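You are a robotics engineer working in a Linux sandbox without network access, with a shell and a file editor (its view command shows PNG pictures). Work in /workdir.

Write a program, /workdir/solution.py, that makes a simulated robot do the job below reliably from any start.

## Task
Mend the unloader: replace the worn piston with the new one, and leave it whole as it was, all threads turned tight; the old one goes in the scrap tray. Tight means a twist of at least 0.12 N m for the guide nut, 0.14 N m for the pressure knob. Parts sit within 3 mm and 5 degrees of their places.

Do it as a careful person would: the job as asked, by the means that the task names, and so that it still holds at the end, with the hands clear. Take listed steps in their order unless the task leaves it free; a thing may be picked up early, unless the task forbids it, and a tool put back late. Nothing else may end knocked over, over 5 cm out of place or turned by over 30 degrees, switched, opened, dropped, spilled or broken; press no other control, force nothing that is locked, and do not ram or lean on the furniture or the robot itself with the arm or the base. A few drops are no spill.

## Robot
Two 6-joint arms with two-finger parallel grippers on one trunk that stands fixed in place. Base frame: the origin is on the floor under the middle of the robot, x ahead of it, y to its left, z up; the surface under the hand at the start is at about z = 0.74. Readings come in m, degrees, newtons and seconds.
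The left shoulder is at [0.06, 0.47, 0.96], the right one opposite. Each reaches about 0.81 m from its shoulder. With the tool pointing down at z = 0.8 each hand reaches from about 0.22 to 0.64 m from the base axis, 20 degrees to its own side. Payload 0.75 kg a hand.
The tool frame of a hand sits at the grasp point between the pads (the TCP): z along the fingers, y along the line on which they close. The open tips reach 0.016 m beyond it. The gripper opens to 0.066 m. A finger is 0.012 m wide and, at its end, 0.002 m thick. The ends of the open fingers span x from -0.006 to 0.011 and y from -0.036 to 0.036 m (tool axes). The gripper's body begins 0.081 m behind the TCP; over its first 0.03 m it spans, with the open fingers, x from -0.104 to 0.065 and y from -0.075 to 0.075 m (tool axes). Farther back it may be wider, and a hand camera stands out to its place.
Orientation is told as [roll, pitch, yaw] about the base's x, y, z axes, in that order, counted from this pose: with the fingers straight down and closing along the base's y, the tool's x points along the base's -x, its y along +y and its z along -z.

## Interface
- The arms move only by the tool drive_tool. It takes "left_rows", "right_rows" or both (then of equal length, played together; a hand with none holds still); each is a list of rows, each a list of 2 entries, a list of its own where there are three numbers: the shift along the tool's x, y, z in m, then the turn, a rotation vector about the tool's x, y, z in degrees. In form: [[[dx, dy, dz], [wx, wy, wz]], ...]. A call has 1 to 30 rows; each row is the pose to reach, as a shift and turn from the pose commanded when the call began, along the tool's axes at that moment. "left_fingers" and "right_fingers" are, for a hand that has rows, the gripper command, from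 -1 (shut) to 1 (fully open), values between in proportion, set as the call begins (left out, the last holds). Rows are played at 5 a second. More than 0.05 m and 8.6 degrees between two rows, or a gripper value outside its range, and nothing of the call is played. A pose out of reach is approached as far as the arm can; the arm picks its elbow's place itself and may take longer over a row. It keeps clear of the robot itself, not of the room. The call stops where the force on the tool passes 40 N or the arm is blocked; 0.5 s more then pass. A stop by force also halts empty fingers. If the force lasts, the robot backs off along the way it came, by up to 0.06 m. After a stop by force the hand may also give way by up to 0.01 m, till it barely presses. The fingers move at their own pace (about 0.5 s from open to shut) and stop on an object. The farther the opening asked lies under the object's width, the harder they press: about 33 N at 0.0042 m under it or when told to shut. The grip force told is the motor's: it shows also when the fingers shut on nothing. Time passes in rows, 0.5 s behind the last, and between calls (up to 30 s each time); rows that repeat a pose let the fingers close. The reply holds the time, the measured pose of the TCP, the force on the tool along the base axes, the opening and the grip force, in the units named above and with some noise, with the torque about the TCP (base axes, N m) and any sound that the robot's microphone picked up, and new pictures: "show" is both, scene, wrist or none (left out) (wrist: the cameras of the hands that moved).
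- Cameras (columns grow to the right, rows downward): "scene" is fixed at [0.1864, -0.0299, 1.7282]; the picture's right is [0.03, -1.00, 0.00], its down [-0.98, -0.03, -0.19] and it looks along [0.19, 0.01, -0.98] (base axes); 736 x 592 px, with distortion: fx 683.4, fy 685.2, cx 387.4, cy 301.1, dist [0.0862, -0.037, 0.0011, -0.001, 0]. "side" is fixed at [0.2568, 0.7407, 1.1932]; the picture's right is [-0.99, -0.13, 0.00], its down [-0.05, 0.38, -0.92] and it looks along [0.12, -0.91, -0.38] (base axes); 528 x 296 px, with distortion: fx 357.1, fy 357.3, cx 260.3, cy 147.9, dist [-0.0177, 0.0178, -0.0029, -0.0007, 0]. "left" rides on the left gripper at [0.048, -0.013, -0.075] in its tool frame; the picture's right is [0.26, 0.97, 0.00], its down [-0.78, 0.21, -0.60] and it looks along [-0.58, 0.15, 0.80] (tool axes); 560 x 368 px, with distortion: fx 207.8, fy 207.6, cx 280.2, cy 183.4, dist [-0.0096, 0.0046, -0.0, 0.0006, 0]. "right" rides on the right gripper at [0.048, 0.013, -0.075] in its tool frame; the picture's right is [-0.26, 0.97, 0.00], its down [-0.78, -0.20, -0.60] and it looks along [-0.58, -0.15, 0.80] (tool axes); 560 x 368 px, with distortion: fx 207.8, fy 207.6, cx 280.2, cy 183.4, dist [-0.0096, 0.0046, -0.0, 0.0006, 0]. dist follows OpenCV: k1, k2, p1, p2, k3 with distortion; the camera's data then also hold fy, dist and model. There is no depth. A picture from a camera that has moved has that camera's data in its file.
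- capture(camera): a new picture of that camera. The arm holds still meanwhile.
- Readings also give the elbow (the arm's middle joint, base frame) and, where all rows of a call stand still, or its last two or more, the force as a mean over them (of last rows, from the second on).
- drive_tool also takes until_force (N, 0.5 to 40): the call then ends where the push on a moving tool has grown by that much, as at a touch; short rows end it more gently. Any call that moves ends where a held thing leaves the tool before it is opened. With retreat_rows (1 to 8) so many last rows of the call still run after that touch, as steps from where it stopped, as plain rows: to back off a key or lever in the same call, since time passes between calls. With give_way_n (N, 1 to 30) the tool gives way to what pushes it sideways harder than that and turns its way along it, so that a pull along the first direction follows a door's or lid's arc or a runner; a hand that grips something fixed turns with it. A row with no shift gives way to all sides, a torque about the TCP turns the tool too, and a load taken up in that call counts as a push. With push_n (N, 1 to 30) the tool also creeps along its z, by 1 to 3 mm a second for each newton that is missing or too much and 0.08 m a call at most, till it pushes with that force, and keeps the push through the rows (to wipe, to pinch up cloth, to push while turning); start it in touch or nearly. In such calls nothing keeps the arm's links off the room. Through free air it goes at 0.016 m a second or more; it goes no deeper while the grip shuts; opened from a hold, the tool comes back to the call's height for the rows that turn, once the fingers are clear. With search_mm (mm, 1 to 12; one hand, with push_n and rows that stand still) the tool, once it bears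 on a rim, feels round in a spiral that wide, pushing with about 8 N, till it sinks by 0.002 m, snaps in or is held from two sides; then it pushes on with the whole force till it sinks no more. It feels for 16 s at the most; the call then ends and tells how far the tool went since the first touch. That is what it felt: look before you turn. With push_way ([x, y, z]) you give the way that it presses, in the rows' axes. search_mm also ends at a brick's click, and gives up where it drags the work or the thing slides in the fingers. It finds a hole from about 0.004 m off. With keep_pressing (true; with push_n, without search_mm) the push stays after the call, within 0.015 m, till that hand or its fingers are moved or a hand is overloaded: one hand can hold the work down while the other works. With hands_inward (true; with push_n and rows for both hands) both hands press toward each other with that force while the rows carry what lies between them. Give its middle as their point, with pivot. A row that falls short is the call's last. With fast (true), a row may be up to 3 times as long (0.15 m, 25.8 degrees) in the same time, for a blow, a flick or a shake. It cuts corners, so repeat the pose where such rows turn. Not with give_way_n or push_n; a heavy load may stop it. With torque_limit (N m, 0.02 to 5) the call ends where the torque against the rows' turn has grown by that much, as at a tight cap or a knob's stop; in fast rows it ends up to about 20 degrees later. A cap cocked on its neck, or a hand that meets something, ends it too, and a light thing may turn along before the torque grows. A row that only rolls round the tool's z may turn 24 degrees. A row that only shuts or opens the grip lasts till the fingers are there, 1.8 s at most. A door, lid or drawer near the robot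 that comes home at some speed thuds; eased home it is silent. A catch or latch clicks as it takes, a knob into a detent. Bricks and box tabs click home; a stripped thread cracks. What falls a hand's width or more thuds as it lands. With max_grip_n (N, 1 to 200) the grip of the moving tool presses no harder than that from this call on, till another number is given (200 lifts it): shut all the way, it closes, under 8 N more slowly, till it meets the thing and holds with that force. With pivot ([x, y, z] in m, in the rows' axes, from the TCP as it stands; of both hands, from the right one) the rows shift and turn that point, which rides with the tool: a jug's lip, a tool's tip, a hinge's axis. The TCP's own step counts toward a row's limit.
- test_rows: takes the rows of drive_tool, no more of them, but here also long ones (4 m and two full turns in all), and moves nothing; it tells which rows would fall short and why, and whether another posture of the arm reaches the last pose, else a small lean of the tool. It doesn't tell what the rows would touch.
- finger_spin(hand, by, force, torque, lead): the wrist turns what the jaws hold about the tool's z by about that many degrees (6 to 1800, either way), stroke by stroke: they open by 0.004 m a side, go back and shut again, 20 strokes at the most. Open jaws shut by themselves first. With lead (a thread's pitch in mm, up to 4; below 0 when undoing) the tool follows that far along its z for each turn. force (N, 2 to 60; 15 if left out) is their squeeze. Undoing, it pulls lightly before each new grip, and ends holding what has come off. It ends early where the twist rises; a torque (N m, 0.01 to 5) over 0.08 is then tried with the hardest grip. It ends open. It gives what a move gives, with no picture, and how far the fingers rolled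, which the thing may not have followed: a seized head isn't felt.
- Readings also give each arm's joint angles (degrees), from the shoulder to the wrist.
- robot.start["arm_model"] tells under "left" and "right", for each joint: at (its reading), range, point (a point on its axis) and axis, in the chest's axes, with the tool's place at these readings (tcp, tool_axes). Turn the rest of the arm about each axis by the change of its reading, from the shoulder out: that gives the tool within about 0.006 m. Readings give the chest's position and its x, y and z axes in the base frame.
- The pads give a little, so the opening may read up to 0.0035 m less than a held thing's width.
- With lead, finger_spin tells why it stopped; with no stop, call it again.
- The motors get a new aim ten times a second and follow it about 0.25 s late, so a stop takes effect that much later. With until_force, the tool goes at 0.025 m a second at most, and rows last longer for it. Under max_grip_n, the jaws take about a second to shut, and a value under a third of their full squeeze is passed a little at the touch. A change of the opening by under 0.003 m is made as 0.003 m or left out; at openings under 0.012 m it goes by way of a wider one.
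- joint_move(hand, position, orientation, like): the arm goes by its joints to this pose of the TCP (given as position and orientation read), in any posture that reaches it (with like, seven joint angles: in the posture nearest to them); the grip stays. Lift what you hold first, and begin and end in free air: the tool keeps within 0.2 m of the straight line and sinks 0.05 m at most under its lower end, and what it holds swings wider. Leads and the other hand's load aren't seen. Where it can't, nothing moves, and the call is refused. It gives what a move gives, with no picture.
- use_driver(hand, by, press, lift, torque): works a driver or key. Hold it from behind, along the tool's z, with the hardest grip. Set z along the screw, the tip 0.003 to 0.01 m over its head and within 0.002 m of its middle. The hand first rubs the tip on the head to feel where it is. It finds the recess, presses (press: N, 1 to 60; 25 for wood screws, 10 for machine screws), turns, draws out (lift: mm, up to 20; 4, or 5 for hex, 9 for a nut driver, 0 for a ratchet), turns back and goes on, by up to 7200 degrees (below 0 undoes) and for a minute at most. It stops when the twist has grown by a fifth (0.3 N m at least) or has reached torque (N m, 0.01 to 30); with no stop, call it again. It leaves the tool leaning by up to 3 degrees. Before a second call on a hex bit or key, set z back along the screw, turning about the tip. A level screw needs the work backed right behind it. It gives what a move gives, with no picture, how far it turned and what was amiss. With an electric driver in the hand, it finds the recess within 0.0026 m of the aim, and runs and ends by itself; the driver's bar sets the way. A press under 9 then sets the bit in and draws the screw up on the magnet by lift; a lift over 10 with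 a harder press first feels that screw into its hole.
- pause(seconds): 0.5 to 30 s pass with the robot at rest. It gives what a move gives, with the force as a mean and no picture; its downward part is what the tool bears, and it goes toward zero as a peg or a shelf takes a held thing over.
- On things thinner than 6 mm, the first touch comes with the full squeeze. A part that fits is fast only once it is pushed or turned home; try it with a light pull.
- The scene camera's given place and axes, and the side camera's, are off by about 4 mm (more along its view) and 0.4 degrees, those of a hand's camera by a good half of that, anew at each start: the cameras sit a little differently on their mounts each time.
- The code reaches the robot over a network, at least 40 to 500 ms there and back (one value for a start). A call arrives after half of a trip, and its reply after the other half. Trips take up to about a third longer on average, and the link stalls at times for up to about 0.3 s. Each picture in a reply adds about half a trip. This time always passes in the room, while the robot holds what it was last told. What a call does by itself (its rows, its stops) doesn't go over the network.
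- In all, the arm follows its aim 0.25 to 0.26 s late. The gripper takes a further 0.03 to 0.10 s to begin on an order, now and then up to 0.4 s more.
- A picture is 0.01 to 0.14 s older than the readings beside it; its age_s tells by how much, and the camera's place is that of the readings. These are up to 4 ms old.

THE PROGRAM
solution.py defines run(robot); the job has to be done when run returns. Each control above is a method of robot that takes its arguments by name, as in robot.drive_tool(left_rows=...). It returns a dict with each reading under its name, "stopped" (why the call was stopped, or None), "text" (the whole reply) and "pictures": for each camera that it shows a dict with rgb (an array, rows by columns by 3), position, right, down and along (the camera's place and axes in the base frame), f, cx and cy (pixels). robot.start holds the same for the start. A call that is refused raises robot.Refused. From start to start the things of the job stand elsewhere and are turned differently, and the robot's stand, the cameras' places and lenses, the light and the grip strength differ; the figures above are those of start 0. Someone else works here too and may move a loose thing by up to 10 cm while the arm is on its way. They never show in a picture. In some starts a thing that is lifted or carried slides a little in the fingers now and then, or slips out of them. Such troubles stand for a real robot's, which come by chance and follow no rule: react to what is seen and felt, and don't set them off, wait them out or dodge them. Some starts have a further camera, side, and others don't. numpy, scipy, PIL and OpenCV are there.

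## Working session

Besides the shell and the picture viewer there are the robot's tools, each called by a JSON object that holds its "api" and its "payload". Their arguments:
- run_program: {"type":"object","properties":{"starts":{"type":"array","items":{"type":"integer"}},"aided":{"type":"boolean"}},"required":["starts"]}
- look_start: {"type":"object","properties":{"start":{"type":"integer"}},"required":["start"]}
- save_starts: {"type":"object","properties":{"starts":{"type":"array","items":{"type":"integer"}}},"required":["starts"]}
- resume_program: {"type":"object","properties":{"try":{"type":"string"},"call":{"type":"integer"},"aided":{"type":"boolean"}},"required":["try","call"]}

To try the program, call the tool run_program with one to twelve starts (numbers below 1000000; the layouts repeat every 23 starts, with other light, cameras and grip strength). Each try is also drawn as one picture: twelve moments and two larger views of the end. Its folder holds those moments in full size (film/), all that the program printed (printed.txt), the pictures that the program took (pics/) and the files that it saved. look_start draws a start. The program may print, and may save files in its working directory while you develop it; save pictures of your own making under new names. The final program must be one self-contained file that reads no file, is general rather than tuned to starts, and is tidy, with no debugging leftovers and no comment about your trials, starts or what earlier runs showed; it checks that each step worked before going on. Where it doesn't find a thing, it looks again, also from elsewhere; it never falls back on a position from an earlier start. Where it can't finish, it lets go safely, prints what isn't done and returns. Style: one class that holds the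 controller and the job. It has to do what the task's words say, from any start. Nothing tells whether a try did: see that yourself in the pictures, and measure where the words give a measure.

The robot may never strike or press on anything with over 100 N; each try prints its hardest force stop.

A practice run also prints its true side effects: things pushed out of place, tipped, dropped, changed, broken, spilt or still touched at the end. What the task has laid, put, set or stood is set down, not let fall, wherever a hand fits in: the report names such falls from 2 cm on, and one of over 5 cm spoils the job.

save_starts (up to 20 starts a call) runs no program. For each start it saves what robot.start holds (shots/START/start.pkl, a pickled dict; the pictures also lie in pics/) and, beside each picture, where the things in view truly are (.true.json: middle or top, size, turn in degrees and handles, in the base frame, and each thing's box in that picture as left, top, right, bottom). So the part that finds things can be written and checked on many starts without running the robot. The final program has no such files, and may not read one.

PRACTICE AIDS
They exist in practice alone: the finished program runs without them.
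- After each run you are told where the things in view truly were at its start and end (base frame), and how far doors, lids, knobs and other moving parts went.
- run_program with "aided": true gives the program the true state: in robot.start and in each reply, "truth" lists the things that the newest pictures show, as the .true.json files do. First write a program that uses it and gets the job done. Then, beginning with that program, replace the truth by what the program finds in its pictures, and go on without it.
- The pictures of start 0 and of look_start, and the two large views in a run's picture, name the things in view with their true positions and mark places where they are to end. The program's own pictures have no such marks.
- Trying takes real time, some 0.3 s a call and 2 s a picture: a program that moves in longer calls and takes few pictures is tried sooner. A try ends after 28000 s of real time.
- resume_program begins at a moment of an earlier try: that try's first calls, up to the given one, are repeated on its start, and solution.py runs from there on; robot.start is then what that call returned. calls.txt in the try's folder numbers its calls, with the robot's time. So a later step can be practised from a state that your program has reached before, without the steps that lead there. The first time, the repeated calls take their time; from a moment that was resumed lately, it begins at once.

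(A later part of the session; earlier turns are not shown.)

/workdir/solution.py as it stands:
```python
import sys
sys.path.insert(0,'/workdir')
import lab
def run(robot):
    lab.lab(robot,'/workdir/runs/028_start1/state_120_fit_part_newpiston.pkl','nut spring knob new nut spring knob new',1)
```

```bash
cd /workdir && sed -n 900,1424p main.py
```

```text
    def is_over(self, grasp):
        return norm(gap(grasp, self.pose())[:2]) < 9 * MM and grasp[:3, 2] @ self.pose()[:3, 2] > 0.97

    def nearest_hand(self, point):
        return min(HANDS, key=lambda hand: norm(self.arms[hand].points[1] - point))

    def plan(self, part, place):
        """The next move: a hand, its grasp, and the place, pose and lean in which it leaves the part. It goes to
        the table where the part has to be stood up first or passed on to the other hand."""
        hands = [self.hand] if self.held else sorted(HANDS, key=lambda hand: hand != self.worker)
        taker = self.nearest_hand(self.tray[:3, 3]) if place == "tray" else self.worker
        leeways = [Record(**vars(one), heights=self.heights(part, one.share, one.beside)) for one in LEEWAYS]
        for leeway, target, tipping, hand in product(leeways, dict.fromkeys((place, "table")), (True, False), hands):
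            if hand != self.worker and "valve" in (target, part.place):
                continue
            if target == "valve" and not standing(part.pose) or target == "tray" and tipping:
                continue
            for move in [self.taken] if self.held else self.grasps(hand, part, tipping, leeway):
                if target == "valve" and move.lean > LEANS[2]:
                    continue
                for spot in self.spots(part, target, hand, move.lean, taker):
                    pose = self.release(part, move, spot, leeway)
                    if pose is not None:
                        return Record(**{**vars(move), "place": target, "pose": pose})
        raise RuntimeError(f"no hand can take the {part.name} to the {place}")

    def grasps(self, hand, part, tipping, leeway):
        """The ways in which the hand can take the part, each with the lean at which it is to let go."""
        for way in tipping_ways(part, self.arms[hand]) if tipping else keeping_ways(part, self.arms[hand]):
            opening = min(way.girth + leeway.spare, 0.066)
            tools = (off_table(grasp_pose(part, yaw, way.lean, way.cant, way.level), opening) for yaw in way.yaws)
            grasp = next((tool for tool in tools if self.can_stand(hand, tool, opening, leeway)), None)
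            if grasp is not None:
                yield Record(hand=hand, grasp=grasp, hold=gripped(grasp, part.pose), lean=way.later, opening=opening,
                             girth=way.girth)

    def release(self, part, move, spot, leeway):
        """A pose in which the move can leave the part on spot, or None. A part that is neither standing nor being
        tipped is left so that it can be tipped up."""
        hold = self.hold if self.held else move.hold
        for turn in TURNS:
            tool = pointing(spot, bearing(self.arms[move.hand], spot) + turn, move.lean)
            pose = resting(part, (tool @ hold)[:3, :3], spot)
            if not self.can_stand(move.hand, off_table(pose @ inv(hold), move.opening), move.opening, leeway):
                continue
            left = (Record(**{**vars(part), "pose": upright(spot, error * DEG) @ frame(-spot) @ pose})
                    for error in (-8, 8))
            if (standing(pose) or move.lean not in LEANS or spot[2] > TABLE
                    or all(any(self.grasps(move.hand, one, True, leeway)) for one in left)):
                return pose
        return None

    def can_stand(self, hand, tool, opening, leeway):
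        """Whether the hand gets down to the pose tool without meeting anything."""
        points = hand_points(opening)
        tips = points[:, 2] > -10 * MM
        return (room(tool, points[~tips], leeway.heights) > leeway.over
                and room(tool, points[tips], leeway.heights) > -3 * MM
                and reaches(self.arms[hand], tool) and reaches(self.arms[hand], at_height(tool, HOVER)))

    def spots(self, part, place, hand, lean, taker):
        """Spots for the part, best first. On the table the hand taker has to reach them, too."""
        if place == "valve":
            return [self.valve[:3, 3] + UP * part.loose]
        if place == "tray":
            within = np.abs(carry(inv(self.tray), GRID)[..., :2])
            score, allowed = -norm(within, axis=2), (within < [0.038, 0.053]).all(2)
        else:
            clear = depth(self.bare & (relief(self.things(part)) == 0)) - part.radius
            away = distances(self.valve[:3, 3])
            score = np.minimum(clear, 0.05) - 0.15 * away
            allowed = (clear > 0.015) & (away > 0.095) & (away < 0.26) & (GRID[..., 0] > 0.24)
            allowed &= self.within_reach(taker, LEANS[1])
        allowed &= self.within_reach(hand, lean if lean in LEANS else 0.0)
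        return [spot + UP * TRAY_FLOOR * (place == "tray") for spot in peaks(np.where(allowed, score, -1), -1, 24, 0.025)]

    def within_reach(self, hand, lean):
        arm = self.arms[hand]
        if lean not in arm.ranges:
            yaw = bearing(arm, self.valve[:3, 3])
            poses = {radius: at_height(pointing(arm.points[1] + spin(UP * yaw)[:, 0] * radius, yaw, lean), HOVER)
                     for radius in np.arange(0.72, 0.4, -0.01)}
            arm.ranges[lean] = next((radius for radius, pose in poses.items() if reaches(arm, pose)), 0)
        return distances(arm.points[1]) < arm.ranges[lean] - 3 * MM

    def pick(self, part, move):
        if norm(gap(move.grasp, self.pose())[:2]) > (move.opening - move.girth) / 4:
            self.travel(self.hover(part, move), move.opening)
        self.travel(move.grasp, move.opening)
        self.settle(move.grasp, 0.8 * MM)
        self.shut_on(part, move, part.squeeze)
        tool, fitted = self.pose(), part.place == "valve"
        self.held, self.taken, self.hold, self.grip = part, move, gripped(tool, part.pose), self.opening()
        part.place, self.dangle = "hand", 0.0
        if not fitted:
            self.check_hold(resting=True)
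        elif part.run:
            self.move(shifted(tool, UP * 8 * MM), free=False)
            if self.pose()[2, 3] < tool[2, 3] + 3 * MM:
                self.move(tool, free=False)
                self.held, part.place, part.turned = None, "valve", 100 * DEG
                self.set_fingers(move.opening)
                raise LookupError(f"the {part.name} is still on its thread")
        move.hold = self.hold
        self.lift(tool)

    def shut_on(self, part, move, squeeze):
        self.set_fingers(0, squeeze)
        if not -6 * MM < self.opening() - move.girth < 2.5 * MM:
            self.set_fingers(move.opening)
            part.place = "lost"
            raise LookupError(f"the fingers did not shut on the {part.name}")

    def lift(self, tool=None):
        """Raises the held part straight up, till it is seen to be clear of what is under it."""
        part, tool = self.held, self.pose() if tool is None else tool
        floor = self.stack_top() if self.over_valve(tool @ self.hold) else TABLE + 0.022
        for attempt in range(4):
            lowest = carry(self.pose() @ self.hold, part.corners)[:, 2].min() - self.dangle
            if lowest < floor + 3 * MM:
                self.move(at_height(tool, self.pose()[2, 3] + floor + 8 * MM - lowest), 0.007, free=False)
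            elif attempt:
                return
            self.check_hold()

    def over_valve(self, pose):
        return norm(gap(self.valve, pose)[:2]) < 0.025

    def put(self, part, move):
        """Leaves the held part as planned. One that won't go on the valve stays in the hand, clear of it."""
        if move.place != "valve":
            self.set_down(part, move.pose, move.place)
        elif not self.insert(part, move.pose):
            print(f"The {part.name} has to be taken anew.")
            return self.lift()
        part.pose, part.place, part.turned, part.missed, self.held = move.pose, move.place, 0.0, 0, None
        self.set_fingers(move.opening)
        if move.place == "valve":
            self.shut_on(part, move, 15)
            self.set_fingers(move.opening)

    def set_down(self, part, pose, place):
        self.travel(shifted(pose @ inv(self.hold), UP * (0.045 + self.dangle)))
        self.check_hold()
        if place == "tray":
            self.check_tray(pose[:3, 3])
        tool = pose @ inv(self.hold)
        self.move(shifted(tool, UP * (10 * MM + self.dangle)), 0.015)
        if self.sink(tool) > 12 * MM + self.dangle:
            raise LookupError(f"something is in the way of the {part.name}")
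        pose[:2, 3] = (self.pose() @ self.hold)[:2, 3]

    def insert(self, part, pose):
        """Brings the part beside the valve, over it, and down into its place; where it meets a rim, it tries next
        to it. Returns whether the part went in. It gives up as soon as the part has slid in the fingers."""
        height = self.stack_top() - pose[2, 3]
        aside = gap(self.pose() @ self.hold, pose)[:3] * (1 - UP)
        for offset in (aside * min(1, (part.radius + 0.03) / (norm(aside) + MM)), 0):
            self.travel(shifted(pose @ inv(self.hold), offset + UP * (height + 12 * MM + self.dangle)))
            self.check_hold()
            if self.has_slid():
                return False
        height += self.dangle
        for probe in PROBES:
            tool = shifted(pose @ inv(self.hold), probe)
            self.settle(shifted(tool, UP * (height + 6 * MM)), 0.6 * MM)
            height = self.sink(tool)
            if height < 5 * MM:
                return True
            self.move(shifted(tool, UP * (height + 6 * MM)))
            self.check_hold()
            if self.has_slid():
                break
        return False

    def has_slid(self):
        change = gap(self.hold, self.taken.hold)
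        return norm(change[:3]) > 6 * MM or norm(change[3:]) > 6 * DEG

    def sink(self, tool):
        """Goes down to tool and a little farther, or till the part bears on something. Returns the height left."""
        height = self.pose()[2, 3] - tool[2, 3]
        for _ in range(12):
            before, aim = height, max(height - 11 * MM, -5 * MM)
            self.move(shifted(tool, UP * aim), 0.006, free=False)
            height = self.pose()[2, 3] - tool[2, 3]
            if height < 1.5 * MM or before - height < 0.3 * (before - aim):
                break
        return height

    def stack_top(self):
        shapes = placed(VALVE, self.valve) + self.fitted_parts()
        return max(s.corners[:, 2].max() for s in shapes)

    # ------------------------------------------------------------ seeing

    def look(self, camera=None, without=None):
        """A new view; by default from the hand in use. Given a part, it knows what other things may hide it."""
        view = make_view(self.robot.capture(camera=camera or self.hand)["pictures"][camera or self.hand])
        if camera is None:
            view.angles = solve(self.arm, view.pose @ inv(self.arm.mount), self.angles(), chain)[0]
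            view.pose, view.tool = camera_pose(self.arm, view.angles), true_chain(self.arm, view.angles)[0]
            view.cover = placed(finger_solids(self.opening(), "finger", 1.2, 50), inv(view.pose) @ view.tool)
        if without:
            view.cover += placed(self.things(without), inv(view.pose), False)
        return view

    def fitted_parts(self):
        return [s for part in self.parts if part.place == "valve"
                for s in placed(part.shape, part.pose, part is self.knob)]

    def part_solids(self, without=None):
        return [s for part in self.parts if part.place not in ("lost", "hand") and part is not without
                for s in placed(part.shape, part.pose)]

    def things(self, without=None):
        """The solids of all known things that are not in the hand."""
        if self.valve is None:
            return []
        return placed(VALVE, self.valve) + placed(TRAY, self.tray) + self.part_solids(without)

    def heights(self, without=None, share=1.0, beside=4 * MM):
        ground = np.where(self.ground > 0.05, self.ground, self.ground * share)
        return cv2.dilate(np.maximum(ground, relief(self.things(without))), disc(beside))

    def survey(self):
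        """Takes the hand away and maps the table with the scene camera."""
        self.park()
        self.scene = self.look("scene")
        if self.valve is None:
            valve, self.tray = self.sought(find_valve, "unloader"), self.sought(find_tray, "scrap tray")
            self.valve, self.first = valve, self.scene
            for part in self.parts:
                part.pose = valve @ frame(UP * part.seat)
        else:
            self.tray = self.sought(find_tray, "scrap tray")
        self.bare = bare_table(self.scene, self.valve)
        self.strange = ~self.bare & ~grown(hidden(self.scene, self.things()), 5 * MM)
        bulky = grown(depth(self.strange) > 5 * MM, 6 * MM) & self.strange
        self.ground = np.clip(1.5 * depth(bulky), 0.04, 0.27).astype(np.float32) * bulky

    def sought(self, finder, name):
        """What finder makes of the scene picture, or else of a new one, or of another camera's."""
        found = finder(self.scene)
        for camera in ("scene", "side", *HANDS):
            if found is None and camera in self.robot.start["pictures"]:
                found = finder(self.look(camera))
        if found is None:
            raise RuntimeError(f"the {name} is not to be seen")
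        return found

    def search(self, part):
        """Finds a part: by the scene picture, or back on the valve, or all round where it was last."""
        if part is self.worn and self.tray_is_filled():
            part.place, part.pose = "tray", self.tray
            return
        known = self.part_solids() + placed(KNOB, self.valve @ frame(UP * self.knob.seat))
        spots = fresh_spots(self.scene, self.first, part, known)
        if part is self.new:
            likely = piston_spots(self.scene, self.strange)
            spots = likely[:1] + spots + likely[1:]
        if any(self.examine(part, spot) for spot in spots):
            return
        part.missed += 1
        if self.over_valve(part.pose) and self.knob.place != "valve" and part.missed % 2:
            part.place, part.pose = "valve", upright(self.valve[:3, 3] + UP * part.loose, heading(part.pose))
            return
        around = [np.r_[part.pose[:2, 3], TABLE] + spin(UP * 2 * np.pi * k / count) @ [radius, 0, 0]
                  for radius, count in ((0, 1), (0.06, 6), (0.12, 12)) for k in range(count)]
        if not any(self.examine(part, spot) for spot in around if read_map(grown(self.bare, 0.03), spot)):
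            raise (LookupError if part.missed < 3 else RuntimeError)(f"the {part.name} is not to be found")

    def tray_is_filled(self):
        inside = (np.abs(carry(inv(self.tray), GRID)[..., :2]) < [0.055, 0.07]).all(2)
        yellow, rust = (overhead(self.scene, self.scene.tones[tone], 0.01) for tone in ("brass", "rust"))
        return bool(regions(inside & (yellow < 0.42 * np.median(yellow[inside])) & (rust > 0), 5e-5))

    def examine(self, part, spot):
        """Whether the hand's camera finds the part, in whatever attitude, near spot."""
        self.use(self.worker if read_map(self.within_reach(self.worker, LEANS[3]), spot) else self.nearest_hand(spot))
        floors = np.unique(relief(self.things(part))[distances(spot) < 0.025].round(3))
        groups = [poses for floor in floors[floors < 0.01] for poses in attitudes(part, spot + UP * floor)]
        for turn in (0, 50) if groups else ():
            self.travel(self.cleared(self.vantage(spot, turn * DEG, 35 * MM, 100 * MM, 0), 0.066), 0.066)
            view = self.look(without=part)
            found = max((match(view, part.shape, poses, 0.036) for poses in groups), key=merit)
            if found.share > 0.55 and found.count > 20:
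                part.pose, part.place = found.pose, "table"
                self.unmap(part)
                return True
        return False

    def unmap(self, part):
        """Takes the part out of the map of unexplained things."""
        covered = grown(hidden(self.scene, placed(part.shape, part.pose)), 8 * MM)
        for region in regions(self.strange):
            if (region & covered).sum() > 0.4 * region.sum():
                covered |= region
        self.ground *= ~covered

    def locate(self, part):
        """Finds the part under the hand, resting as it did."""
        turns = np.array([0, 20, -20]) * DEG if part.flats or not on_end(part.pose) else [0]
        spot = middle(part, part.pose)
        poses = [upright(spot, turn) @ frame(-spot) @ part.pose for turn in turns]
        found = match(self.look(without=part), part.shape, poses, 0.015)
        if found.share < 0.5 or found.count < 20:
            part.place = "lost"
            raise LookupError(f"the {part.name} is not where it was")
        part.pose = found.pose

    def check_hold(self, resting=False):
        """Measures how the part sits in the fingers: as before, or else slid down and swung about the pads.
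        If it can't be made out, it is taken to dangle by up to its length."""
        part, view = self.held, self.look(without=self.held)
        pose = view.tool @ self.hold
        spread = [1.5 * MM, 0.7 * MM, 0.3 * MM, 1e-5, 1e-5, 1e-5]
        if not resting:
            spread = [0.7 * MM, 0.5 * MM, 2 * MM, 0.3 * DEG, 0.7 * DEG, 1e-5]
        found = fit(view, part.shape, pose, spread)
        if not resting and found.share < 0.85:
            pads, least = view.tool @ frame(UP * PAD), merit(found)
            poses = [shifted(pads @ frame(axes=spin([0, swing * DEG, 0])) @ inv(pads) @ pose, -UP * slide * MM)
                     for slide in range(0, int((part.height - part.pad + PAD) / MM) + 1, 3)
                     for swing in range(-18, 19, 6)]
            nudges = np.array([frame(view.pose[:3, :3].T @ view.tool[:3, 0] * x * MM) for x in range(-4, 5)])
            for guess in best_guesses(view, part.shape, poses, nudges, 3):
                other = fit(view, part.shape, guess, [2 * MM, 0.5 * MM, 3 * MM, 0.3 * DEG, 4 * DEG, 1e-5])
                gain = 1.4 if pose[2, 3] - other.pose[2, 3] > 5 * MM else 2.5
                found = other if merit(other) > max(gain * least + 3, merit(found)) else found
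        if found.share > 0.45 and found.count > 15:
            self.hold, self.dangle = inv(view.tool) @ found.pose, 0.0
        elif not resting:
            self.dangle = min(part.height - part.pad + PAD, 0.035)
        return found

    def check_tray(self, foot):
        view = self.look()
        points = carry(inv(view.pose), GRID[distances(foot) < 0.018] + UP * TRAY_FLOOR)
        cover = view.cover + placed(self.held.shape, inv(view.pose) @ view.tool @ self.hold)
        pixels = project(view, points[first_hit(cover, points) < 0])
        yellow = map_coordinates(view.tones["brass"], pixels.T[::-1], order=1, mode="nearest") > 0.2
        if len(yellow) > 10 and yellow.mean() < 0.8:
            raise LookupError("the tray is not where it was")

    def find_fingers(self, view):
        """Learns from the open fingers how the camera sits on the hand."""
        self.arm.aim = self.angles()
        self.arm.mount = view.pose = inv(self.reading()) @ view.pose
        shape, grid = finger_solids(self.opening(), "tip", 0, 14), np.arange(-8, 8.1, 0.5) * MM
        guesses = best_guesses(view, shape, [np.eye(4)], np.array([frame((a, b, 0)) for a in grid for b in grid]), 2)
        found = max((fit(view, shape, np.eye(4), ERROR_SPREAD[6:12], start=gap(guess, np.eye(4))) for guess in guesses),
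                    key=lambda f: f.count)
        self.arm.fingers = (-found.x, whitener(found, 0.3 * MM, 0.2 * DEG))
        recalibrate(self.arm, np.eye(4))

    def calibrate(self):
        """Views the valve from several sides, till the arm's model foretells where it shows."""
        for turn, back, height, lean in VANTAGES:
            self.travel(self.vantage(self.valve[:3, 3], turn * DEG, back * MM, height * MM, lean * DEG), 0.066)
            miss = self.sight_valve()
            if len(self.arm.sightings) >= 5 and miss < 1.8 * MM:
                return
        if len(self.arm.sightings) < 4:
            raise RuntimeError(f"the {self.hand} camera does not make out the unloader")

    def vantage(self, point, turn, back, height, lean):
        """A pose that faces point; where that is too far, it leans out more and then stays back."""
        ahead = bearing(self.arm, point)
        way, across = spin(UP * ahead)[:, :2].T
        wanted = pointing(point + UP * height - spin(UP * turn) @ way * back, ahead + turn, lean)
        for step in range(40):
            extra = min(step * 5 * DEG, 30 * DEG - lean)
            pose = shifted(wanted, np.r_[-way * max(step - 6, 0) * 0.01, -across * extra])
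            if reaches(self.arm, shifted(pose, way * 0.01)):
                break
        return pose

    def sight_valve(self):
        """Adds a view of the valve to the arm's calibration. Returns by how much the model had missed it."""
        view, shape = self.look(), VALVE + placed(self.fitted_parts(), inv(self.valve))
        grid = np.linspace(-1, 1, 41) * (0.08 if self.arm.sightings else 0.2)
        pans = np.array([frame(axes=spin([a, b, 0])) for a in grid for b in grid])
        found = max((fit(view, shape, guess, [0.02] * 3 + [0.1] * 3)
                     for guess in best_guesses(view, shape, [self.valve], pans, 2)), key=lambda f: f.count)
        if found.count < 80 or found.share < 0.6:
            return np.inf
        self.arm.sightings.append((view.angles, inv(view.pose) @ found.pose, whitener(found, 0.3 * MM, 0.15 * DEG)))
        recalibrate(self.arm, self.valve)
        return norm(gap(found.pose, self.valve)[:3])

    # ------------------------------------------------------------ moving the hand that is in use

    @property
    def arm(self):
        return self.arms[self.hand]

    def use(self, hand):
        if hand != self.hand:
            self.park()
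            self.hand = hand
        if not self.arm.sightings:
            self.calibrate()

    def park(self):
        goal = pointing([0.28, np.sign(self.arm.points[1][1]) * 0.42, 1.05], 0)
        if norm(gap(goal, self.pose())[:3]) > 0.04:
            self.travel(goal)

    def opening(self):
        return self.now[self.hand + "_opening"]

    def reading(self):
        axes = Rotation.from_euler("xyz", self.now[self.hand + "_orientation"], degrees=True).as_matrix()
        return frame(self.now[self.hand + "_position"], axes @ DOWN)

    def angles(self):
        """The joint angles, made finer with the help of the pose that is read."""
        told = np.radians(self.now[self.hand + "_joint angles"])[JOINTS] * self.arm.signs
        pose, slope = chain(self.arm, told)
        weight = np.r_[[1 / (0.1 * MM)] * 3, [1 / (0.05 * DEG)] * 3]
        rows = np.r_[slope * weight[:, None], np.eye(6) / (0.06 * DEG)]
        return told + np.linalg.lstsq(rows, np.r_[gap(self.reading(), pose) * weight, np.zeros(6)], rcond=None)[0]

    def pose(self):
        return true_chain(self.arm, self.angles())[0]

    def travel(self, goal, opening=None):
        """Goes to goal over the top of whatever is in between."""
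        start = self.pose()
        if norm(gap(goal, start)[:2]) < 0.012 and goal[:3, 2] @ start[:3, 2] > 0.97:
            return self.move(goal, 0.02, opening=opening)
        points, heights = hand_points(max(opening or 0, self.opening())), self.heights()
        if self.held:
            points = np.r_[points, carry(self.hold, self.held.corners - UP * self.dangle)]
        path = self.route(start, goal, 0.01)
        along = np.array([norm(gap(pose, start)[:2]) for pose in path])
        least = np.array([pose[2, 3] + 0.012 - room(pose, points, np.maximum(heights, 0.064)) for pose in path])
        raised = []
        for pose in self.route(start, goal, 0.026):
            apart = np.abs(along - norm(gap(pose, start)[:2]))
            raised.append(at_height(pose, max(pose[2, 3], (least - (apart - 0.04).clip(0)).max())))
        if raised[0][2, 3] > start[2, 3] + 6 * MM:
            self.move(raised[0], 0.02)
        self.play(raised[1:], opening=opening)
        if raised[-1][2, 3] > goal[2, 3] + 3 * MM:
            if norm(gap(goal, self.pose())[:2]) > 3 * MM:
                self.move(raised[-1])
            self.move(goal, 0.02)

    def route(self, start, goal, pace):
        """The straight way. Where the tool has to turn far, it turns as it does when the joints run evenly."""
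        if norm(gap(goal, start)[3:]) < 45 * DEG:
            return [start] + line(start, goal, pace)
        halfway = true_chain(self.arm, (self.angles() + solve(self.arm, goal, self.arm.zero)[0]) / 2)[0]
        halfway[:3, 3] = (start[:3, 3] + goal[:3, 3]) / 2
        return [start] + line(start, halfway, pace) + line(halfway, goal, pace)

    def settle(self, goal, within):
        for _ in range(6):
            miss = gap(goal, self.pose())
            if norm(miss[:2]) < within and abs(miss[2]) < 1.6 * MM and norm(miss[3:]) < 0.7 * DEG:
                return
            self.move(goal)

    def move(self, goal, pace=0.03, free=True, opening=None):
        self.play(line(self.pose(), goal, pace), free, opening)

    def play(self, poses, free=True, opening=None):
        """Leads the joints through poses, aiming ahead of each by its friction. In free air the miss that
        is left at the end corrects the record of where the motors aim."""
        if len(poses) > 27:
            self.play(poses[:27], free, opening)
            return self.play(poses[27:], free)
        arm, before = self.arm, self.angles()
        angles, slack, aims = before, arm.aim - before, []
        for pose in poses:
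            target = solve(arm, pose, angles)[0]
            low, high = friction_band(arm, target)
            share = np.clip((target - angles) / (0.15 * DEG), -1, 1)
            slack = np.clip(slack, low, high)
            slack += np.abs(share) * (np.where(share > 0, high, low) - slack)
            angles = target
            aims.append(angles + slack)
        self.send(aims + [aims[-1]] * 2 + [angles], opening)
        if self.now["stopped"]:
            raise LookupError(f"the hand was stopped ({self.now['stopped']})")
        arm.doubt += (np.abs(angles - before)[1:5].max() / (10 * DEG)) ** 2 + 0.05
        if free:
            gain = arm.doubt / (arm.doubt + 1)
            arm.aim += gain * (self.angles() - angles)
            arm.doubt *= 1 - gain

    def set_fingers(self, opening, squeeze=200):
        self.send([self.arm.aim], opening, max_grip_n=squeeze)

    def roll(self, angle, **options):
        """Turns the last joint alone. Returns how far it went."""
        count, before = int(np.ceil(abs(angle) / (23.9 * DEG))), self.angles()[5]
        if count:
            rows = [[[0, 0, 0], [0, 0, angle / DEG * (k + 1) / count]] for k in range(count)]
            self.drive(rows, self.arm.aim + np.eye(6)[5] * angle, **options)
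        return self.angles()[5] - before

    def send(self, aims, opening=None, **options):
        origin = inv(chain(self.arm, self.arm.aim)[0])
        steps = [gap(origin @ chain(self.arm, aim)[0], np.eye(4)) for aim in aims]
        if opening is not None:
            options[self.hand + "_fingers"] = float(np.clip(opening / 0.033 - 1, -1, 1))
        self.drive([[step[:3].tolist(), np.degrees(step[3:]).tolist()] for step in steps], aims[-1], **options)

    def drive(self, rows, aim, **options):
        self.now = self.robot.drive_tool(**{self.hand + "_rows": rows}, **options)
        self.arm.aim = aim.copy()
        if self.now["stopped"]:
            self.arm.aim, self.arm.doubt = self.angles(), 1.0
        if self.held and self.opening() < self.grip - 4.5 * MM:
            part, self.held = self.held, None
            part.place, part.pose = "lost", self.pose() @ self.hold
            raise LookupError(f"the {part.name} slipped out of the fingers")


def run(robot):
    Mender(robot).mend()
```

```bash
cd /workdir && cat trial.py lab.py mklab.sh dev_solution.py lg.sh dl.sh ed.py t24.py t20.py
```

```text
"""dev wrapper: logs, truth, state saving"""
import sys, pickle, time, functools, traceback, os
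import numpy as np, cv2
import main
from main import *
np.set_printoptions(precision=1,suppress=True,linewidth=220)
class Proxy:
    def __init__(s,robot,dev): s.r=robot; s.d=dev; s.start=robot.start; s.Refused=robot.Refused
    def __getattr__(s,name):
        f=getattr(s.r,name)
        def g(**k):
            try: r=f(**k)
            except s.Refused as e:
                s.d.log('REFUSED',e,str(k)[:300]); raise
            finally: s.d.n+=1
            if r.get('truth'): s.d.truth=r['truth']
            extra=[l for l in r['text'].split('\n') if l.strip() and not l.startswith(('left_','right_','time','chest','taken','left joints','right joints'))]
            if extra: s.d.log('   >>',name,' | '.join(extra)[:230])
            return r
        return g
CONFIG=dict(drop=0.0,most=99,only='',seed=0)
class Dev(Mender):
    def __init__(s,robot):
        s.f=open('dev.txt','w',buffering=1); s.n=0; s.t0=time.time(); s.truth=robot.start.get('truth') or []; s.level=0; s.nv=0
        super().__init__(Proxy(robot,s))
        s.rng=np.random.default_rng(int(np.abs(robot.start['left_position']).sum()*1e4)+CONFIG['seed']); robot.start.setdefault('pictures',{}); [robot.start['pictures'].setdefault(k,None) for k in ('scene','left','right')]; s.fuse=None; s.dropped=set()
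    def pick(s,part,move):
        key=(part.name,s.new.place=='valve'); s.fuse=None
        if key not in s.dropped and len(s.dropped)<CONFIG['most'] and CONFIG['only'] in part.name and s.rng.random()<CONFIG['drop']:
            s.fuse=s.rng.uniform(.02,.24); s.key=key
        return super().pick(part,move)
    def play(s,poses,free=True,opening=None):
        if s.held and s.fuse is not None:
            at=s.pose()
            for k,p in enumerate(poses):
                s.fuse-=norm(gap(p,at)[:3]); at=p
                if s.fuse<0:
                    s.fuse=None; s.dropped.add(s.key); part=s.held
                    if not s.over_valve(p) and (p@s.hold)[2,3]>TABLE+.03: p=p@frame(axes=spin(np.r_[s.rng.normal(0,7*DEG,2),0]))
                    Mender.play(s,poses[:k]+line(poses[k-1] if k else s.pose(),p,.03),free,opening)
                    s.log('## DROP',part.name,'foot',s.rel((s.pose()@s.hold)[:3,3]))
                    s.set_fingers(part.width+.012); s.set_fingers(0); return
        return super().play(poses,free,opening)
    def log(s,*a): print(f'[{s.n} {s.now["time"]:.0f}s]'+' '*s.level,*a,file=s.f)
    def rel(s,p): return (np.array(p)-(s.valve[:3,3] if s.valve is not None else 0))*1000
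    def where(s):
        T=s.pose(); h=s.hand
        return 'tcp %s tilt %s yaw %.0f j6 %.0f el %.0f open %.1f/%.0fN Fz %.0f Mz %.2f'%(s.rel(T[:3,3]),np.degrees(T[:2,2]),np.degrees(heading(T)),s.now[h+'_joint angles'][6]*s.arm.signs[5],s.now[h+'_joint angles'][3],s.opening()*1000,s.now[h+'_grip_force'],s.now[h+'_wrist_force'][2],s.twist())
    def true(s,name):
        for t in s.truth:
            if 'centre' in t and name.split()[-1] in t['name'] and (name.split()[0] in t['name'] or 'piston' not in name) and 'collar' not in t['name']:
                return '%s yaw %s tilt %s z %s'%((np.array(t['centre'][:2])-s.v0)*1000,t['yaw'],t['tilt'],(np.array(t['foot_top_z'])-TABLE)*1000)
    def prepare(s):
        super().prepare()
    def survey(s):
        super().survey()
        if not hasattr(s,'v0'):
            k=[t for t in s.truth if t['name']=='pressure knob']; s.v0=np.array(k[0]['centre'][:2]) if k else s.valve[:2,3]
        s.log('survey tray',s.rel(s.tray[:3,3])[:2],'true',(s.true('scrap tray') or '')[:14],'; '.join(p.name[:4]+s.true(p.name) for p in s.parts if s.true(p.name) and p.place!='valve'))
    def look(s,camera=None,without=None):
        v=super().look(camera,without); s.nv+=1; s.last=v
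        d={k:x for k,x in vars(v).items() if k not in('tones','colour')}
        pickle.dump(dict(view=d,valve=s.valve,tray=s.tray,hand=s.hand,opening=s.opening(),truth=s.truth,parts=[(p.name,p.place,p.pose,s.hold) for p in s.parts]),open(f'view_{s.n:03d}.pkl','wb'))
        return v
    def save(s,name):
        d={k:v for k,v in s.__dict__.items() if k not in('robot','f','now','t0','last','rng','fuse','dropped')}
        pickle.dump(d,open(f'state_{s.n:03d}_{name}.pkl','wb'))
    def load(s,path):
        s.__dict__.update(pickle.load(open(path,'rb'))); s.level=0
        fresh=Mender(s.robot)
        for p,q in zip(s.parts,fresh.parts):
            for k,x in vars(q).items():
                if k not in ('place','pose','turned','missed') or not hasattr(p,k): setattr(p,k,x)
        for k,x in vars(fresh).items(): s.__dict__.setdefault(k,x)
def show(x):
    if isinstance(x,Record):
        if hasattr(x,'name'): return x.name
        if hasattr(x,'grasp'): return '%s lean %.0f>%.0f yaw %.0f %s %s'%(x.hand,np.degrees(np.arccos(-x.grasp[2,2])),np.degrees(x.lean),np.degrees(heading(x.grasp)),x.place,x.pose[:3,3]*1000)
        if hasattr(x,'share'): return 'fit n%d %.2f x%s'%(x.count,x.share,x.x*[1e3,1e3,1e3,57.3,57.3,57.3])
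    if isinstance(x,np.ndarray): return str(x[:3,3]*1000) if x.shape==(4,4) else str(x*1000)
    if isinstance(x,(float,np.floating)): return '%.4f'%x
    if isinstance(x,tuple): return '('+' '.join(show(y) for y in x)+')'
    return str(x)[:40]
def traced(name,before=False,saving=False):
    f=getattr(Dev,name)
    def g(s,*a,**k):
        if saving and s.level<=saving-1: s.save(name+'_'+(a[0].name.replace(' ','') if a else ''))
        if before: s.log('>',name,*[show(x) for x in a],'real %.0f'%(time.time()-s.t0))
        s.level+=1; n0=s.n
        try: r=f(s,*a,**k)
        except Exception as e: s.level-=1; s.log('!!',name,repr(e),s.where()); raise
        s.level-=1
        part=a[0] if a and isinstance(a[0],Record) and hasattr(a[0],'name') else s.held
        extra=''
        if name in('locate','check_hold','search','examine'):
            pose=s.pose()@s.hold if s.held else part.pose
            extra='est %s yaw %.0f tilt %.1f true %s'%(s.rel(pose[:3,3]),np.degrees(heading(pose)),np.degrees(np.arccos(min(1,pose[2,2]))),s.true(part.name))
        s.log(name,'(%d)'%(s.n-n0),'' if r is None else '= '+show(r),extra or s.where())
        return r
    setattr(Dev,name,g)
for n in ('take_off','fit_part','bring'): traced(n,True,1)
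for n in ('inspect',): traced(n,True,1)
for n in ('plan','pick','put','sink','locate','check_hold','search','examine','lift','sight_valve','regrip','tighten','screw_on','unscrew','check_tray','insert','settle','travel'): 
    if hasattr(Mender,n): traced(n)
def run(robot):
    s=Dev(robot)
    try: s.mend()
    except Exception: s.log(traceback.format_exc()); raise
    s.log('end real %.0f'%(time.time()-s.t0))
from trial import *
import trial
class Lab(Dev):
    fake=None
    def stack_top(s): return max(super().stack_top(),TABLE+(s.fake or 0))
    def pick(s,part,move):
        fuse=s.fuse; r=Mender.pick(s,part,move); s.log('pick',part.name,s.where()); return r
    def sink(s,tool):
        if s.fuse is not None and s.over_valve(s.pose()):
            s.fuse=-1; s.move(s.pose())
        return super().sink(tool)
def lab(robot,state,names,seed=0):
    s=Lab(robot); s.load(state); s.rng=np.random.default_rng(seed); s.key=None; res=[]
    s.survey(); dead=set()
    for name in names.split():
        part=getattr(s,name)
        if name in dead: continue
        s.fake={'new':0,'nut':.104,'spring':.104,'knob':.111}[name]; s.fuse=s.rng.uniform(.03,.26); s.save('lab_'+name)
        try: s.bring(part,'valve')
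        except LookupError as e: pass
        except RuntimeError as e: s.log('LAB pre',e); dead.add(name); continue
        s.fuse=None; s.fake=None; n=s.n
        try:
            s.withdraw(); s.survey(); t=s.true(part.name); s.save('lost_'+name)
            s.persist(lambda: s.search(part) if part.place=='lost' else 0)
            if not standing(part.pose) or part.place=='valve' or part.pose[2,3]>TABLE+.002: s.persist(lambda: s.bring(part,'table'))
            s.survey(); res.append('%s from %s -> %s calls %d'%(name,t,s.true(part.name),s.n-n))
        except RuntimeError as e:
            res.append('%s from %s FAILED %s'%(name,t,e)); dead.add(name)
            if s.held: break
        s.log('LAB',res[-1])
    print('\n'.join(res))
#!/bin/bash
cat > /workdir/solution.py <<EOT
import sys
sys.path.insert(0,'/workdir')
import lab
def run(robot):
    lab.lab(robot,'/workdir/runs/$1','$2',$3)
EOT
import sys
sys.path.insert(0,'/workdir')
from trial import run
#!/bin/bash
# usage lg.sh run from to
awk -v a=${2:-0} -v b=${3:-9999} '{n=$1; gsub(/\[/,"",n); if (n+0>=a && n+0<=b) print}' runs/$1/dev.txt | grep -v -E "${4:-travel|settle|regrip|sight_valve| put | bring \(| > |plan}" | sed -E 's/tilt \[[^]]*\] //; s/ j6 [-0-9]+ el [0-9]+//; s/ +/ /g; s/ Mz [-.0-9]+//' | cut -c1-${5:-190}
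#!/bin/bash
# log after each DROP
for n in $(grep -E "DROP" runs/$1/dev.txt | sed -E 's/\[([0-9]+).*/\1/'); do ./lg.sh $1 $n $((n+${2:-40})) "travel|settle|regrip|sight_valve| bring \(| > |lift|sink|!! (bring|fit_part|take_off|put|pick|insert)| put | pick |search|${3:-xxx}" ${4:-170}; echo; done
class F:
    def __init__(s,p='main.py'): s.p=p; s.s=open(p).read()
    def rep(s,old,new):
        assert s.s.count(old)>=1,old
        s.s=s.s.replace(old,new)
    def between(s,a,b,new):
        i=s.s.index(a); j=s.s.index(b,i); s.s=s.s[:i]+new+s.s[j:]
    def save(s): open(s.p,'w').write(s.s)
from t17 import *
ims=[]
for a in sys.argv[1:]:
    run,n=a.split(':'); 
    f=sorted(glob.glob(f'runs/{run}/view_*.pkl'))[-1] if n=='' else f'runs/{run}/view_{int(n):03d}.pkl'
    d=pickle.load(open(f,'rb')); im=np.ascontiguousarray(d['view']['rgb'][...,::-1])
    ims.append(crop(im,(100,20,460,330),2,None) if im.shape[1]==560 else im)
grid(ims,3,'v/a.jpg',sys.argv[1:])
from main import *
import pickle,sys,glob
np.set_printoptions(precision=1,suppress=True,linewidth=200)
def restore(path,start=1):
    class R: start=pickle.load(open('shots/1/start.pkl','rb'))
    M=Mender(R); M.__dict__.update(pickle.load(open(path,'rb'))); return M
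def chart(M,part,name):
    h=M.heights(part); im=cv2.applyColorMap((h/0.12*255).clip(0,255).astype(np.uint8),cv2.COLORMAP_JET)
    im[M.bare&(h==0)]=255
    c=cells(part.pose[:3,3]); cv2.circle(im,(int(c[1]),int(c[0])),3,(0,0,0),-1)
    return im[::-1,::-1]
if __name__=='__main__':
  ims=[]
  for run,n,k in (('026_start1',176,179),('026_start1',193,196),('026_start7',164,None)):
    M=restore(sorted(glob.glob(f'runs/{run}/state*fit_part_guidenut*'))[-1])
    part=M.nut
    part.place='table'
    pos={176:(-117.7,73.8,94),193:(-170.9,158.8,-62),164:(-184.7,65.4,101)}[n]
    part.pose=frame(M.valve[:3,3]+np.r_[pos[:2],12.5]*MM,spin(UP*pos[2]*DEG)@spin([0,np.pi/2,0]))
    if k:
        d=pickle.load(open(f'runs/{run}/view_{k if n==176 else n:03d}.pkl','rb')); part.pose=d['parts'][2][2]
    M.unmap(part); H=M.heights(part); arm=M.arms['left']
    axis=part.pose[:3,2]; top=np.arctan2(axis[1],axis[0]); print(run,n,'top',np.degrees(top),'bearing',np.degrees(bearing(arm,part.pose[:3,3])))
    pts=hand_points(part.width+SPARE); tips=pts[:,2]>.01
    for yaw,lean in ((top,BACK),(top+np.pi,FORTH)):
        g=grasp_pose(part,yaw,lean)
        print('  ',np.degrees(lean),'room %.0f %.0f'%(room(g,pts[~tips],H)*1e3,room(g,pts[tips],H)*1e3),'flat %.0f'%(room(g,pts[~tips],H*0)*1e3),reaches(arm,g),reaches(arm,at_height(g,HOVER)))
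    ims.append(chart(M,part,run))
  from tools import grid
  grid(ims,3,'v/a.png')
```

```bash
cd /workdir && cp main.py main_v3.py && cp main.py solution.py
```

```text
(no output)
```

{"api": "run_program", "payload": {"starts": [100,101], "aided": false}}

```text
start 100: the program ran to its end; ended at 583 s after 346 calls; force stops 0; side effects: none; picture: runs/032_start100/film.png
truly, at the start (base frame, m): new piston middle [0.497, 0.044, 0.772], turned -107.0 degrees; pressure knob middle [0.44, -0.07, 0.825], turned -90.0 degrees; scrap tray top [0.371, 0.113, 0.744], turned -126.0 degrees; scrap tray middle [0.371, 0.113, 0.753], turned -126.0 degrees; piston collar middle [0.38, -0.235, 0.747], turned -90.0 degrees; brush strip middle [0.41, -0.412, 0.758], turned 0.0 degrees; brush strip middle [0.41, -0.462, 0.758], turned 0.0 degrees
truly, at the end (base frame, m): new piston middle [0.44, -0.07, 0.812], turned -70.0 degrees; pressure knob middle [0.44, -0.07, 0.825], turned 108.0 degrees; worn piston middle [0.367, 0.102, 0.776], turned -74.0 degrees; scrap tray top [0.371, 0.113, 0.744], turned -126.0 degrees; brush strip middle [0.41, -0.462, 0.758], turned 0.0 degrees; brush strip middle [0.41, -0.412, 0.758], turned 0.0 degrees; brush strip middle [0.41, -0.512, 0.758], turned 0.0 degrees; brush strip middle [0.41, -0.562, 0.758], turned 0.0 degrees; piston collar middle [0.38, -0.235, 0.747], turned -90.0 degrees; scrap tray middle [0.371, 0.113, 0.753], turned -126.0 degrees
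The unloader is mended.

start 101: the program ran to its end; ended at 273 s after 121 calls; force stops 0; side effects: none; picture: runs/032_start101/film.png
truly, at the start (base frame, m): new piston middle [0.298, -0.027, 0.772], turned 83.0 degrees; pressure knob middle [0.44, -0.07, 0.825], turned -90.0 degrees; scrap tray top [0.365, 0.103, 0.744], turned -87.0 degrees; scrap tray middle [0.365, 0.103, 0.753], turned -87.0 degrees; piston collar middle [0.38, -0.235, 0.747], turned -90.0 degrees; leaflet middle [0.635, -0.19, 0.873], turned -84.0 degrees; brush strip middle [0.41, -0.412, 0.758], turned 0.0 degrees; brush strip middle [0.41, -0.462, 0.758], turned 0.0 degrees
truly, at the end (base frame, m): new piston middle [0.298, -0.027, 0.772], turned 83.0 degrees; valve spring middle [0.464, -0.197, 0.756], turned -102.0 degrees; guide nut middle [0.348, -0.085, 0.752], turned 0.0 degrees; pressure knob middle [0.308, -0.104, 0.773], turned 122.0 degrees; worn piston middle [0.44, -0.07, 0.812], turned -90.0 degrees; scrap tray top [0.365, 0.103, 0.744], turned -87.0 degrees; brush strip middle [0.41, -0.412, 0.758], turned 0.0 degrees; brush strip middle [0.41, -0.462, 0.758], turned 0.0 degrees; brush strip middle [0.41, -0.512, 0.758], turned 0.0 degrees; brush strip middle [0.41, -0.562, 0.758], turned 0.0 degrees; piston collar middle [0.38, -0.235, 0.747], turned -90.0 degrees; scrap tray middle [0.365, 0.103, 0.753], turned -87.0 degrees
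Trouble: the guide nut slipped out of the fingers.
Stopped: no hand can take the guide nut to the table. Not done: take off the guide nut, scrap the worn piston, fit the new piston, fit the guide nut, fit the spring, fit the pressure knob, check the result.
```

View /workdir/runs/032_start101/film.png

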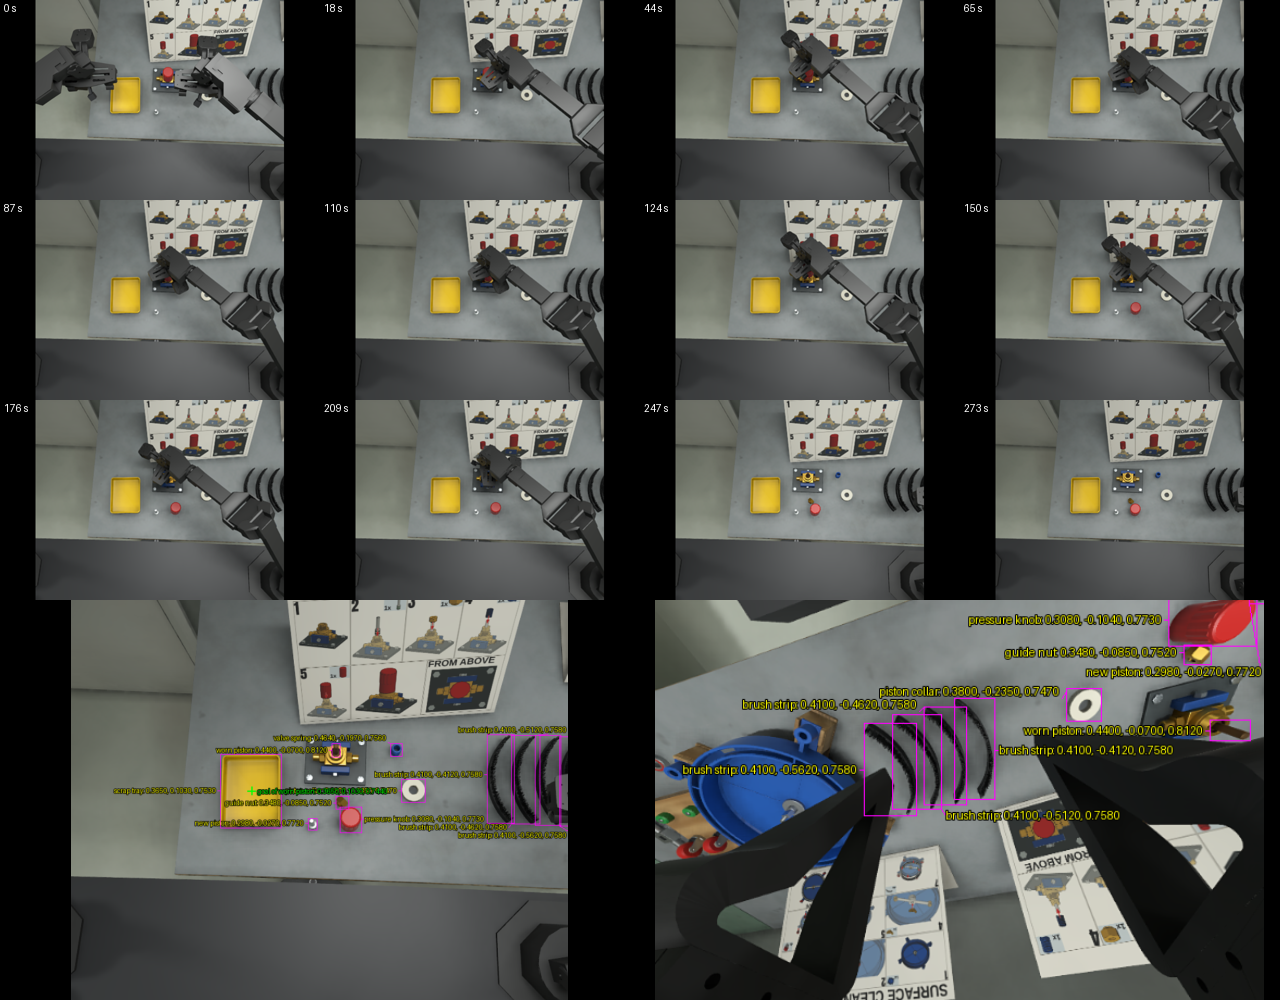

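```bash
cd /workdir && ls runs/032_start101 runs/032_start101/pics | head -80; sed -n 85,125p runs/032_start101/calls.txt | cut -c1-220
```

```text
runs/032_start101:
calls.txt
film
film.png
pics
printed.txt
solution.py

runs/032_start101/pics:
000_left.json
000_left.png
000_right.json
000_right.png
000_scene.json
000_scene.png
000_side.json
000_side.png
004_scene.json
004_scene.png
007_right.json
007_right.png
009_right.json
009_right.png
012_right.json
012_right.png
014_right.json
014_right.png
017_right.json
017_right.png
019_right.json
019_right.png
067_right.json
067_right.png
072_right.json
072_right.png
087_right.json
087_right.png
092_right.json
092_right.png
135_right.json
135_right.png
140_scene.json
140_scene.png
142_right.json
142_right.png
147_right.json
147_right.png
85 187.0 s drive_tool
86 190.5 s drive_tool
87 192.1 s drive_tool
88 193.9 s drive_tool
89 195.5 s drive_tool
90 197.2 s drive_tool
91 200.6 s drive_tool
92 201.9 s drive_tool
93 205.3 s drive_tool
94 207.0 s drive_tool
95 208.7 s drive_tool
96 210.3 s drive_tool
97 213.8 s drive_tool
98 215.0 s drive_tool
99 218.5 s drive_tool
100 220.3 s drive_tool
101 223.9 s drive_tool
102 225.2 s drive_tool
103 227.4 s drive_tool
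104 230.9 s drive_tool
105 232.6 s drive_tool
106 234.3 s drive_tool
107 237.4 s drive_tool
108 237.7 s capture
109 241.1 s drive_tool
110 242.3 s drive_tool
111 247.0 s drive_tool
112 247.3 s capture
113 252.8 s drive_tool
114 253.2 s capture
115 255.8 s drive_tool
116 260.5 s drive_tool
117 262.5 s drive_tool
118 262.9 s capture
119 264.6 s drive_tool
120 266.7 s drive_tool
121 272.6 s drive_tool
```

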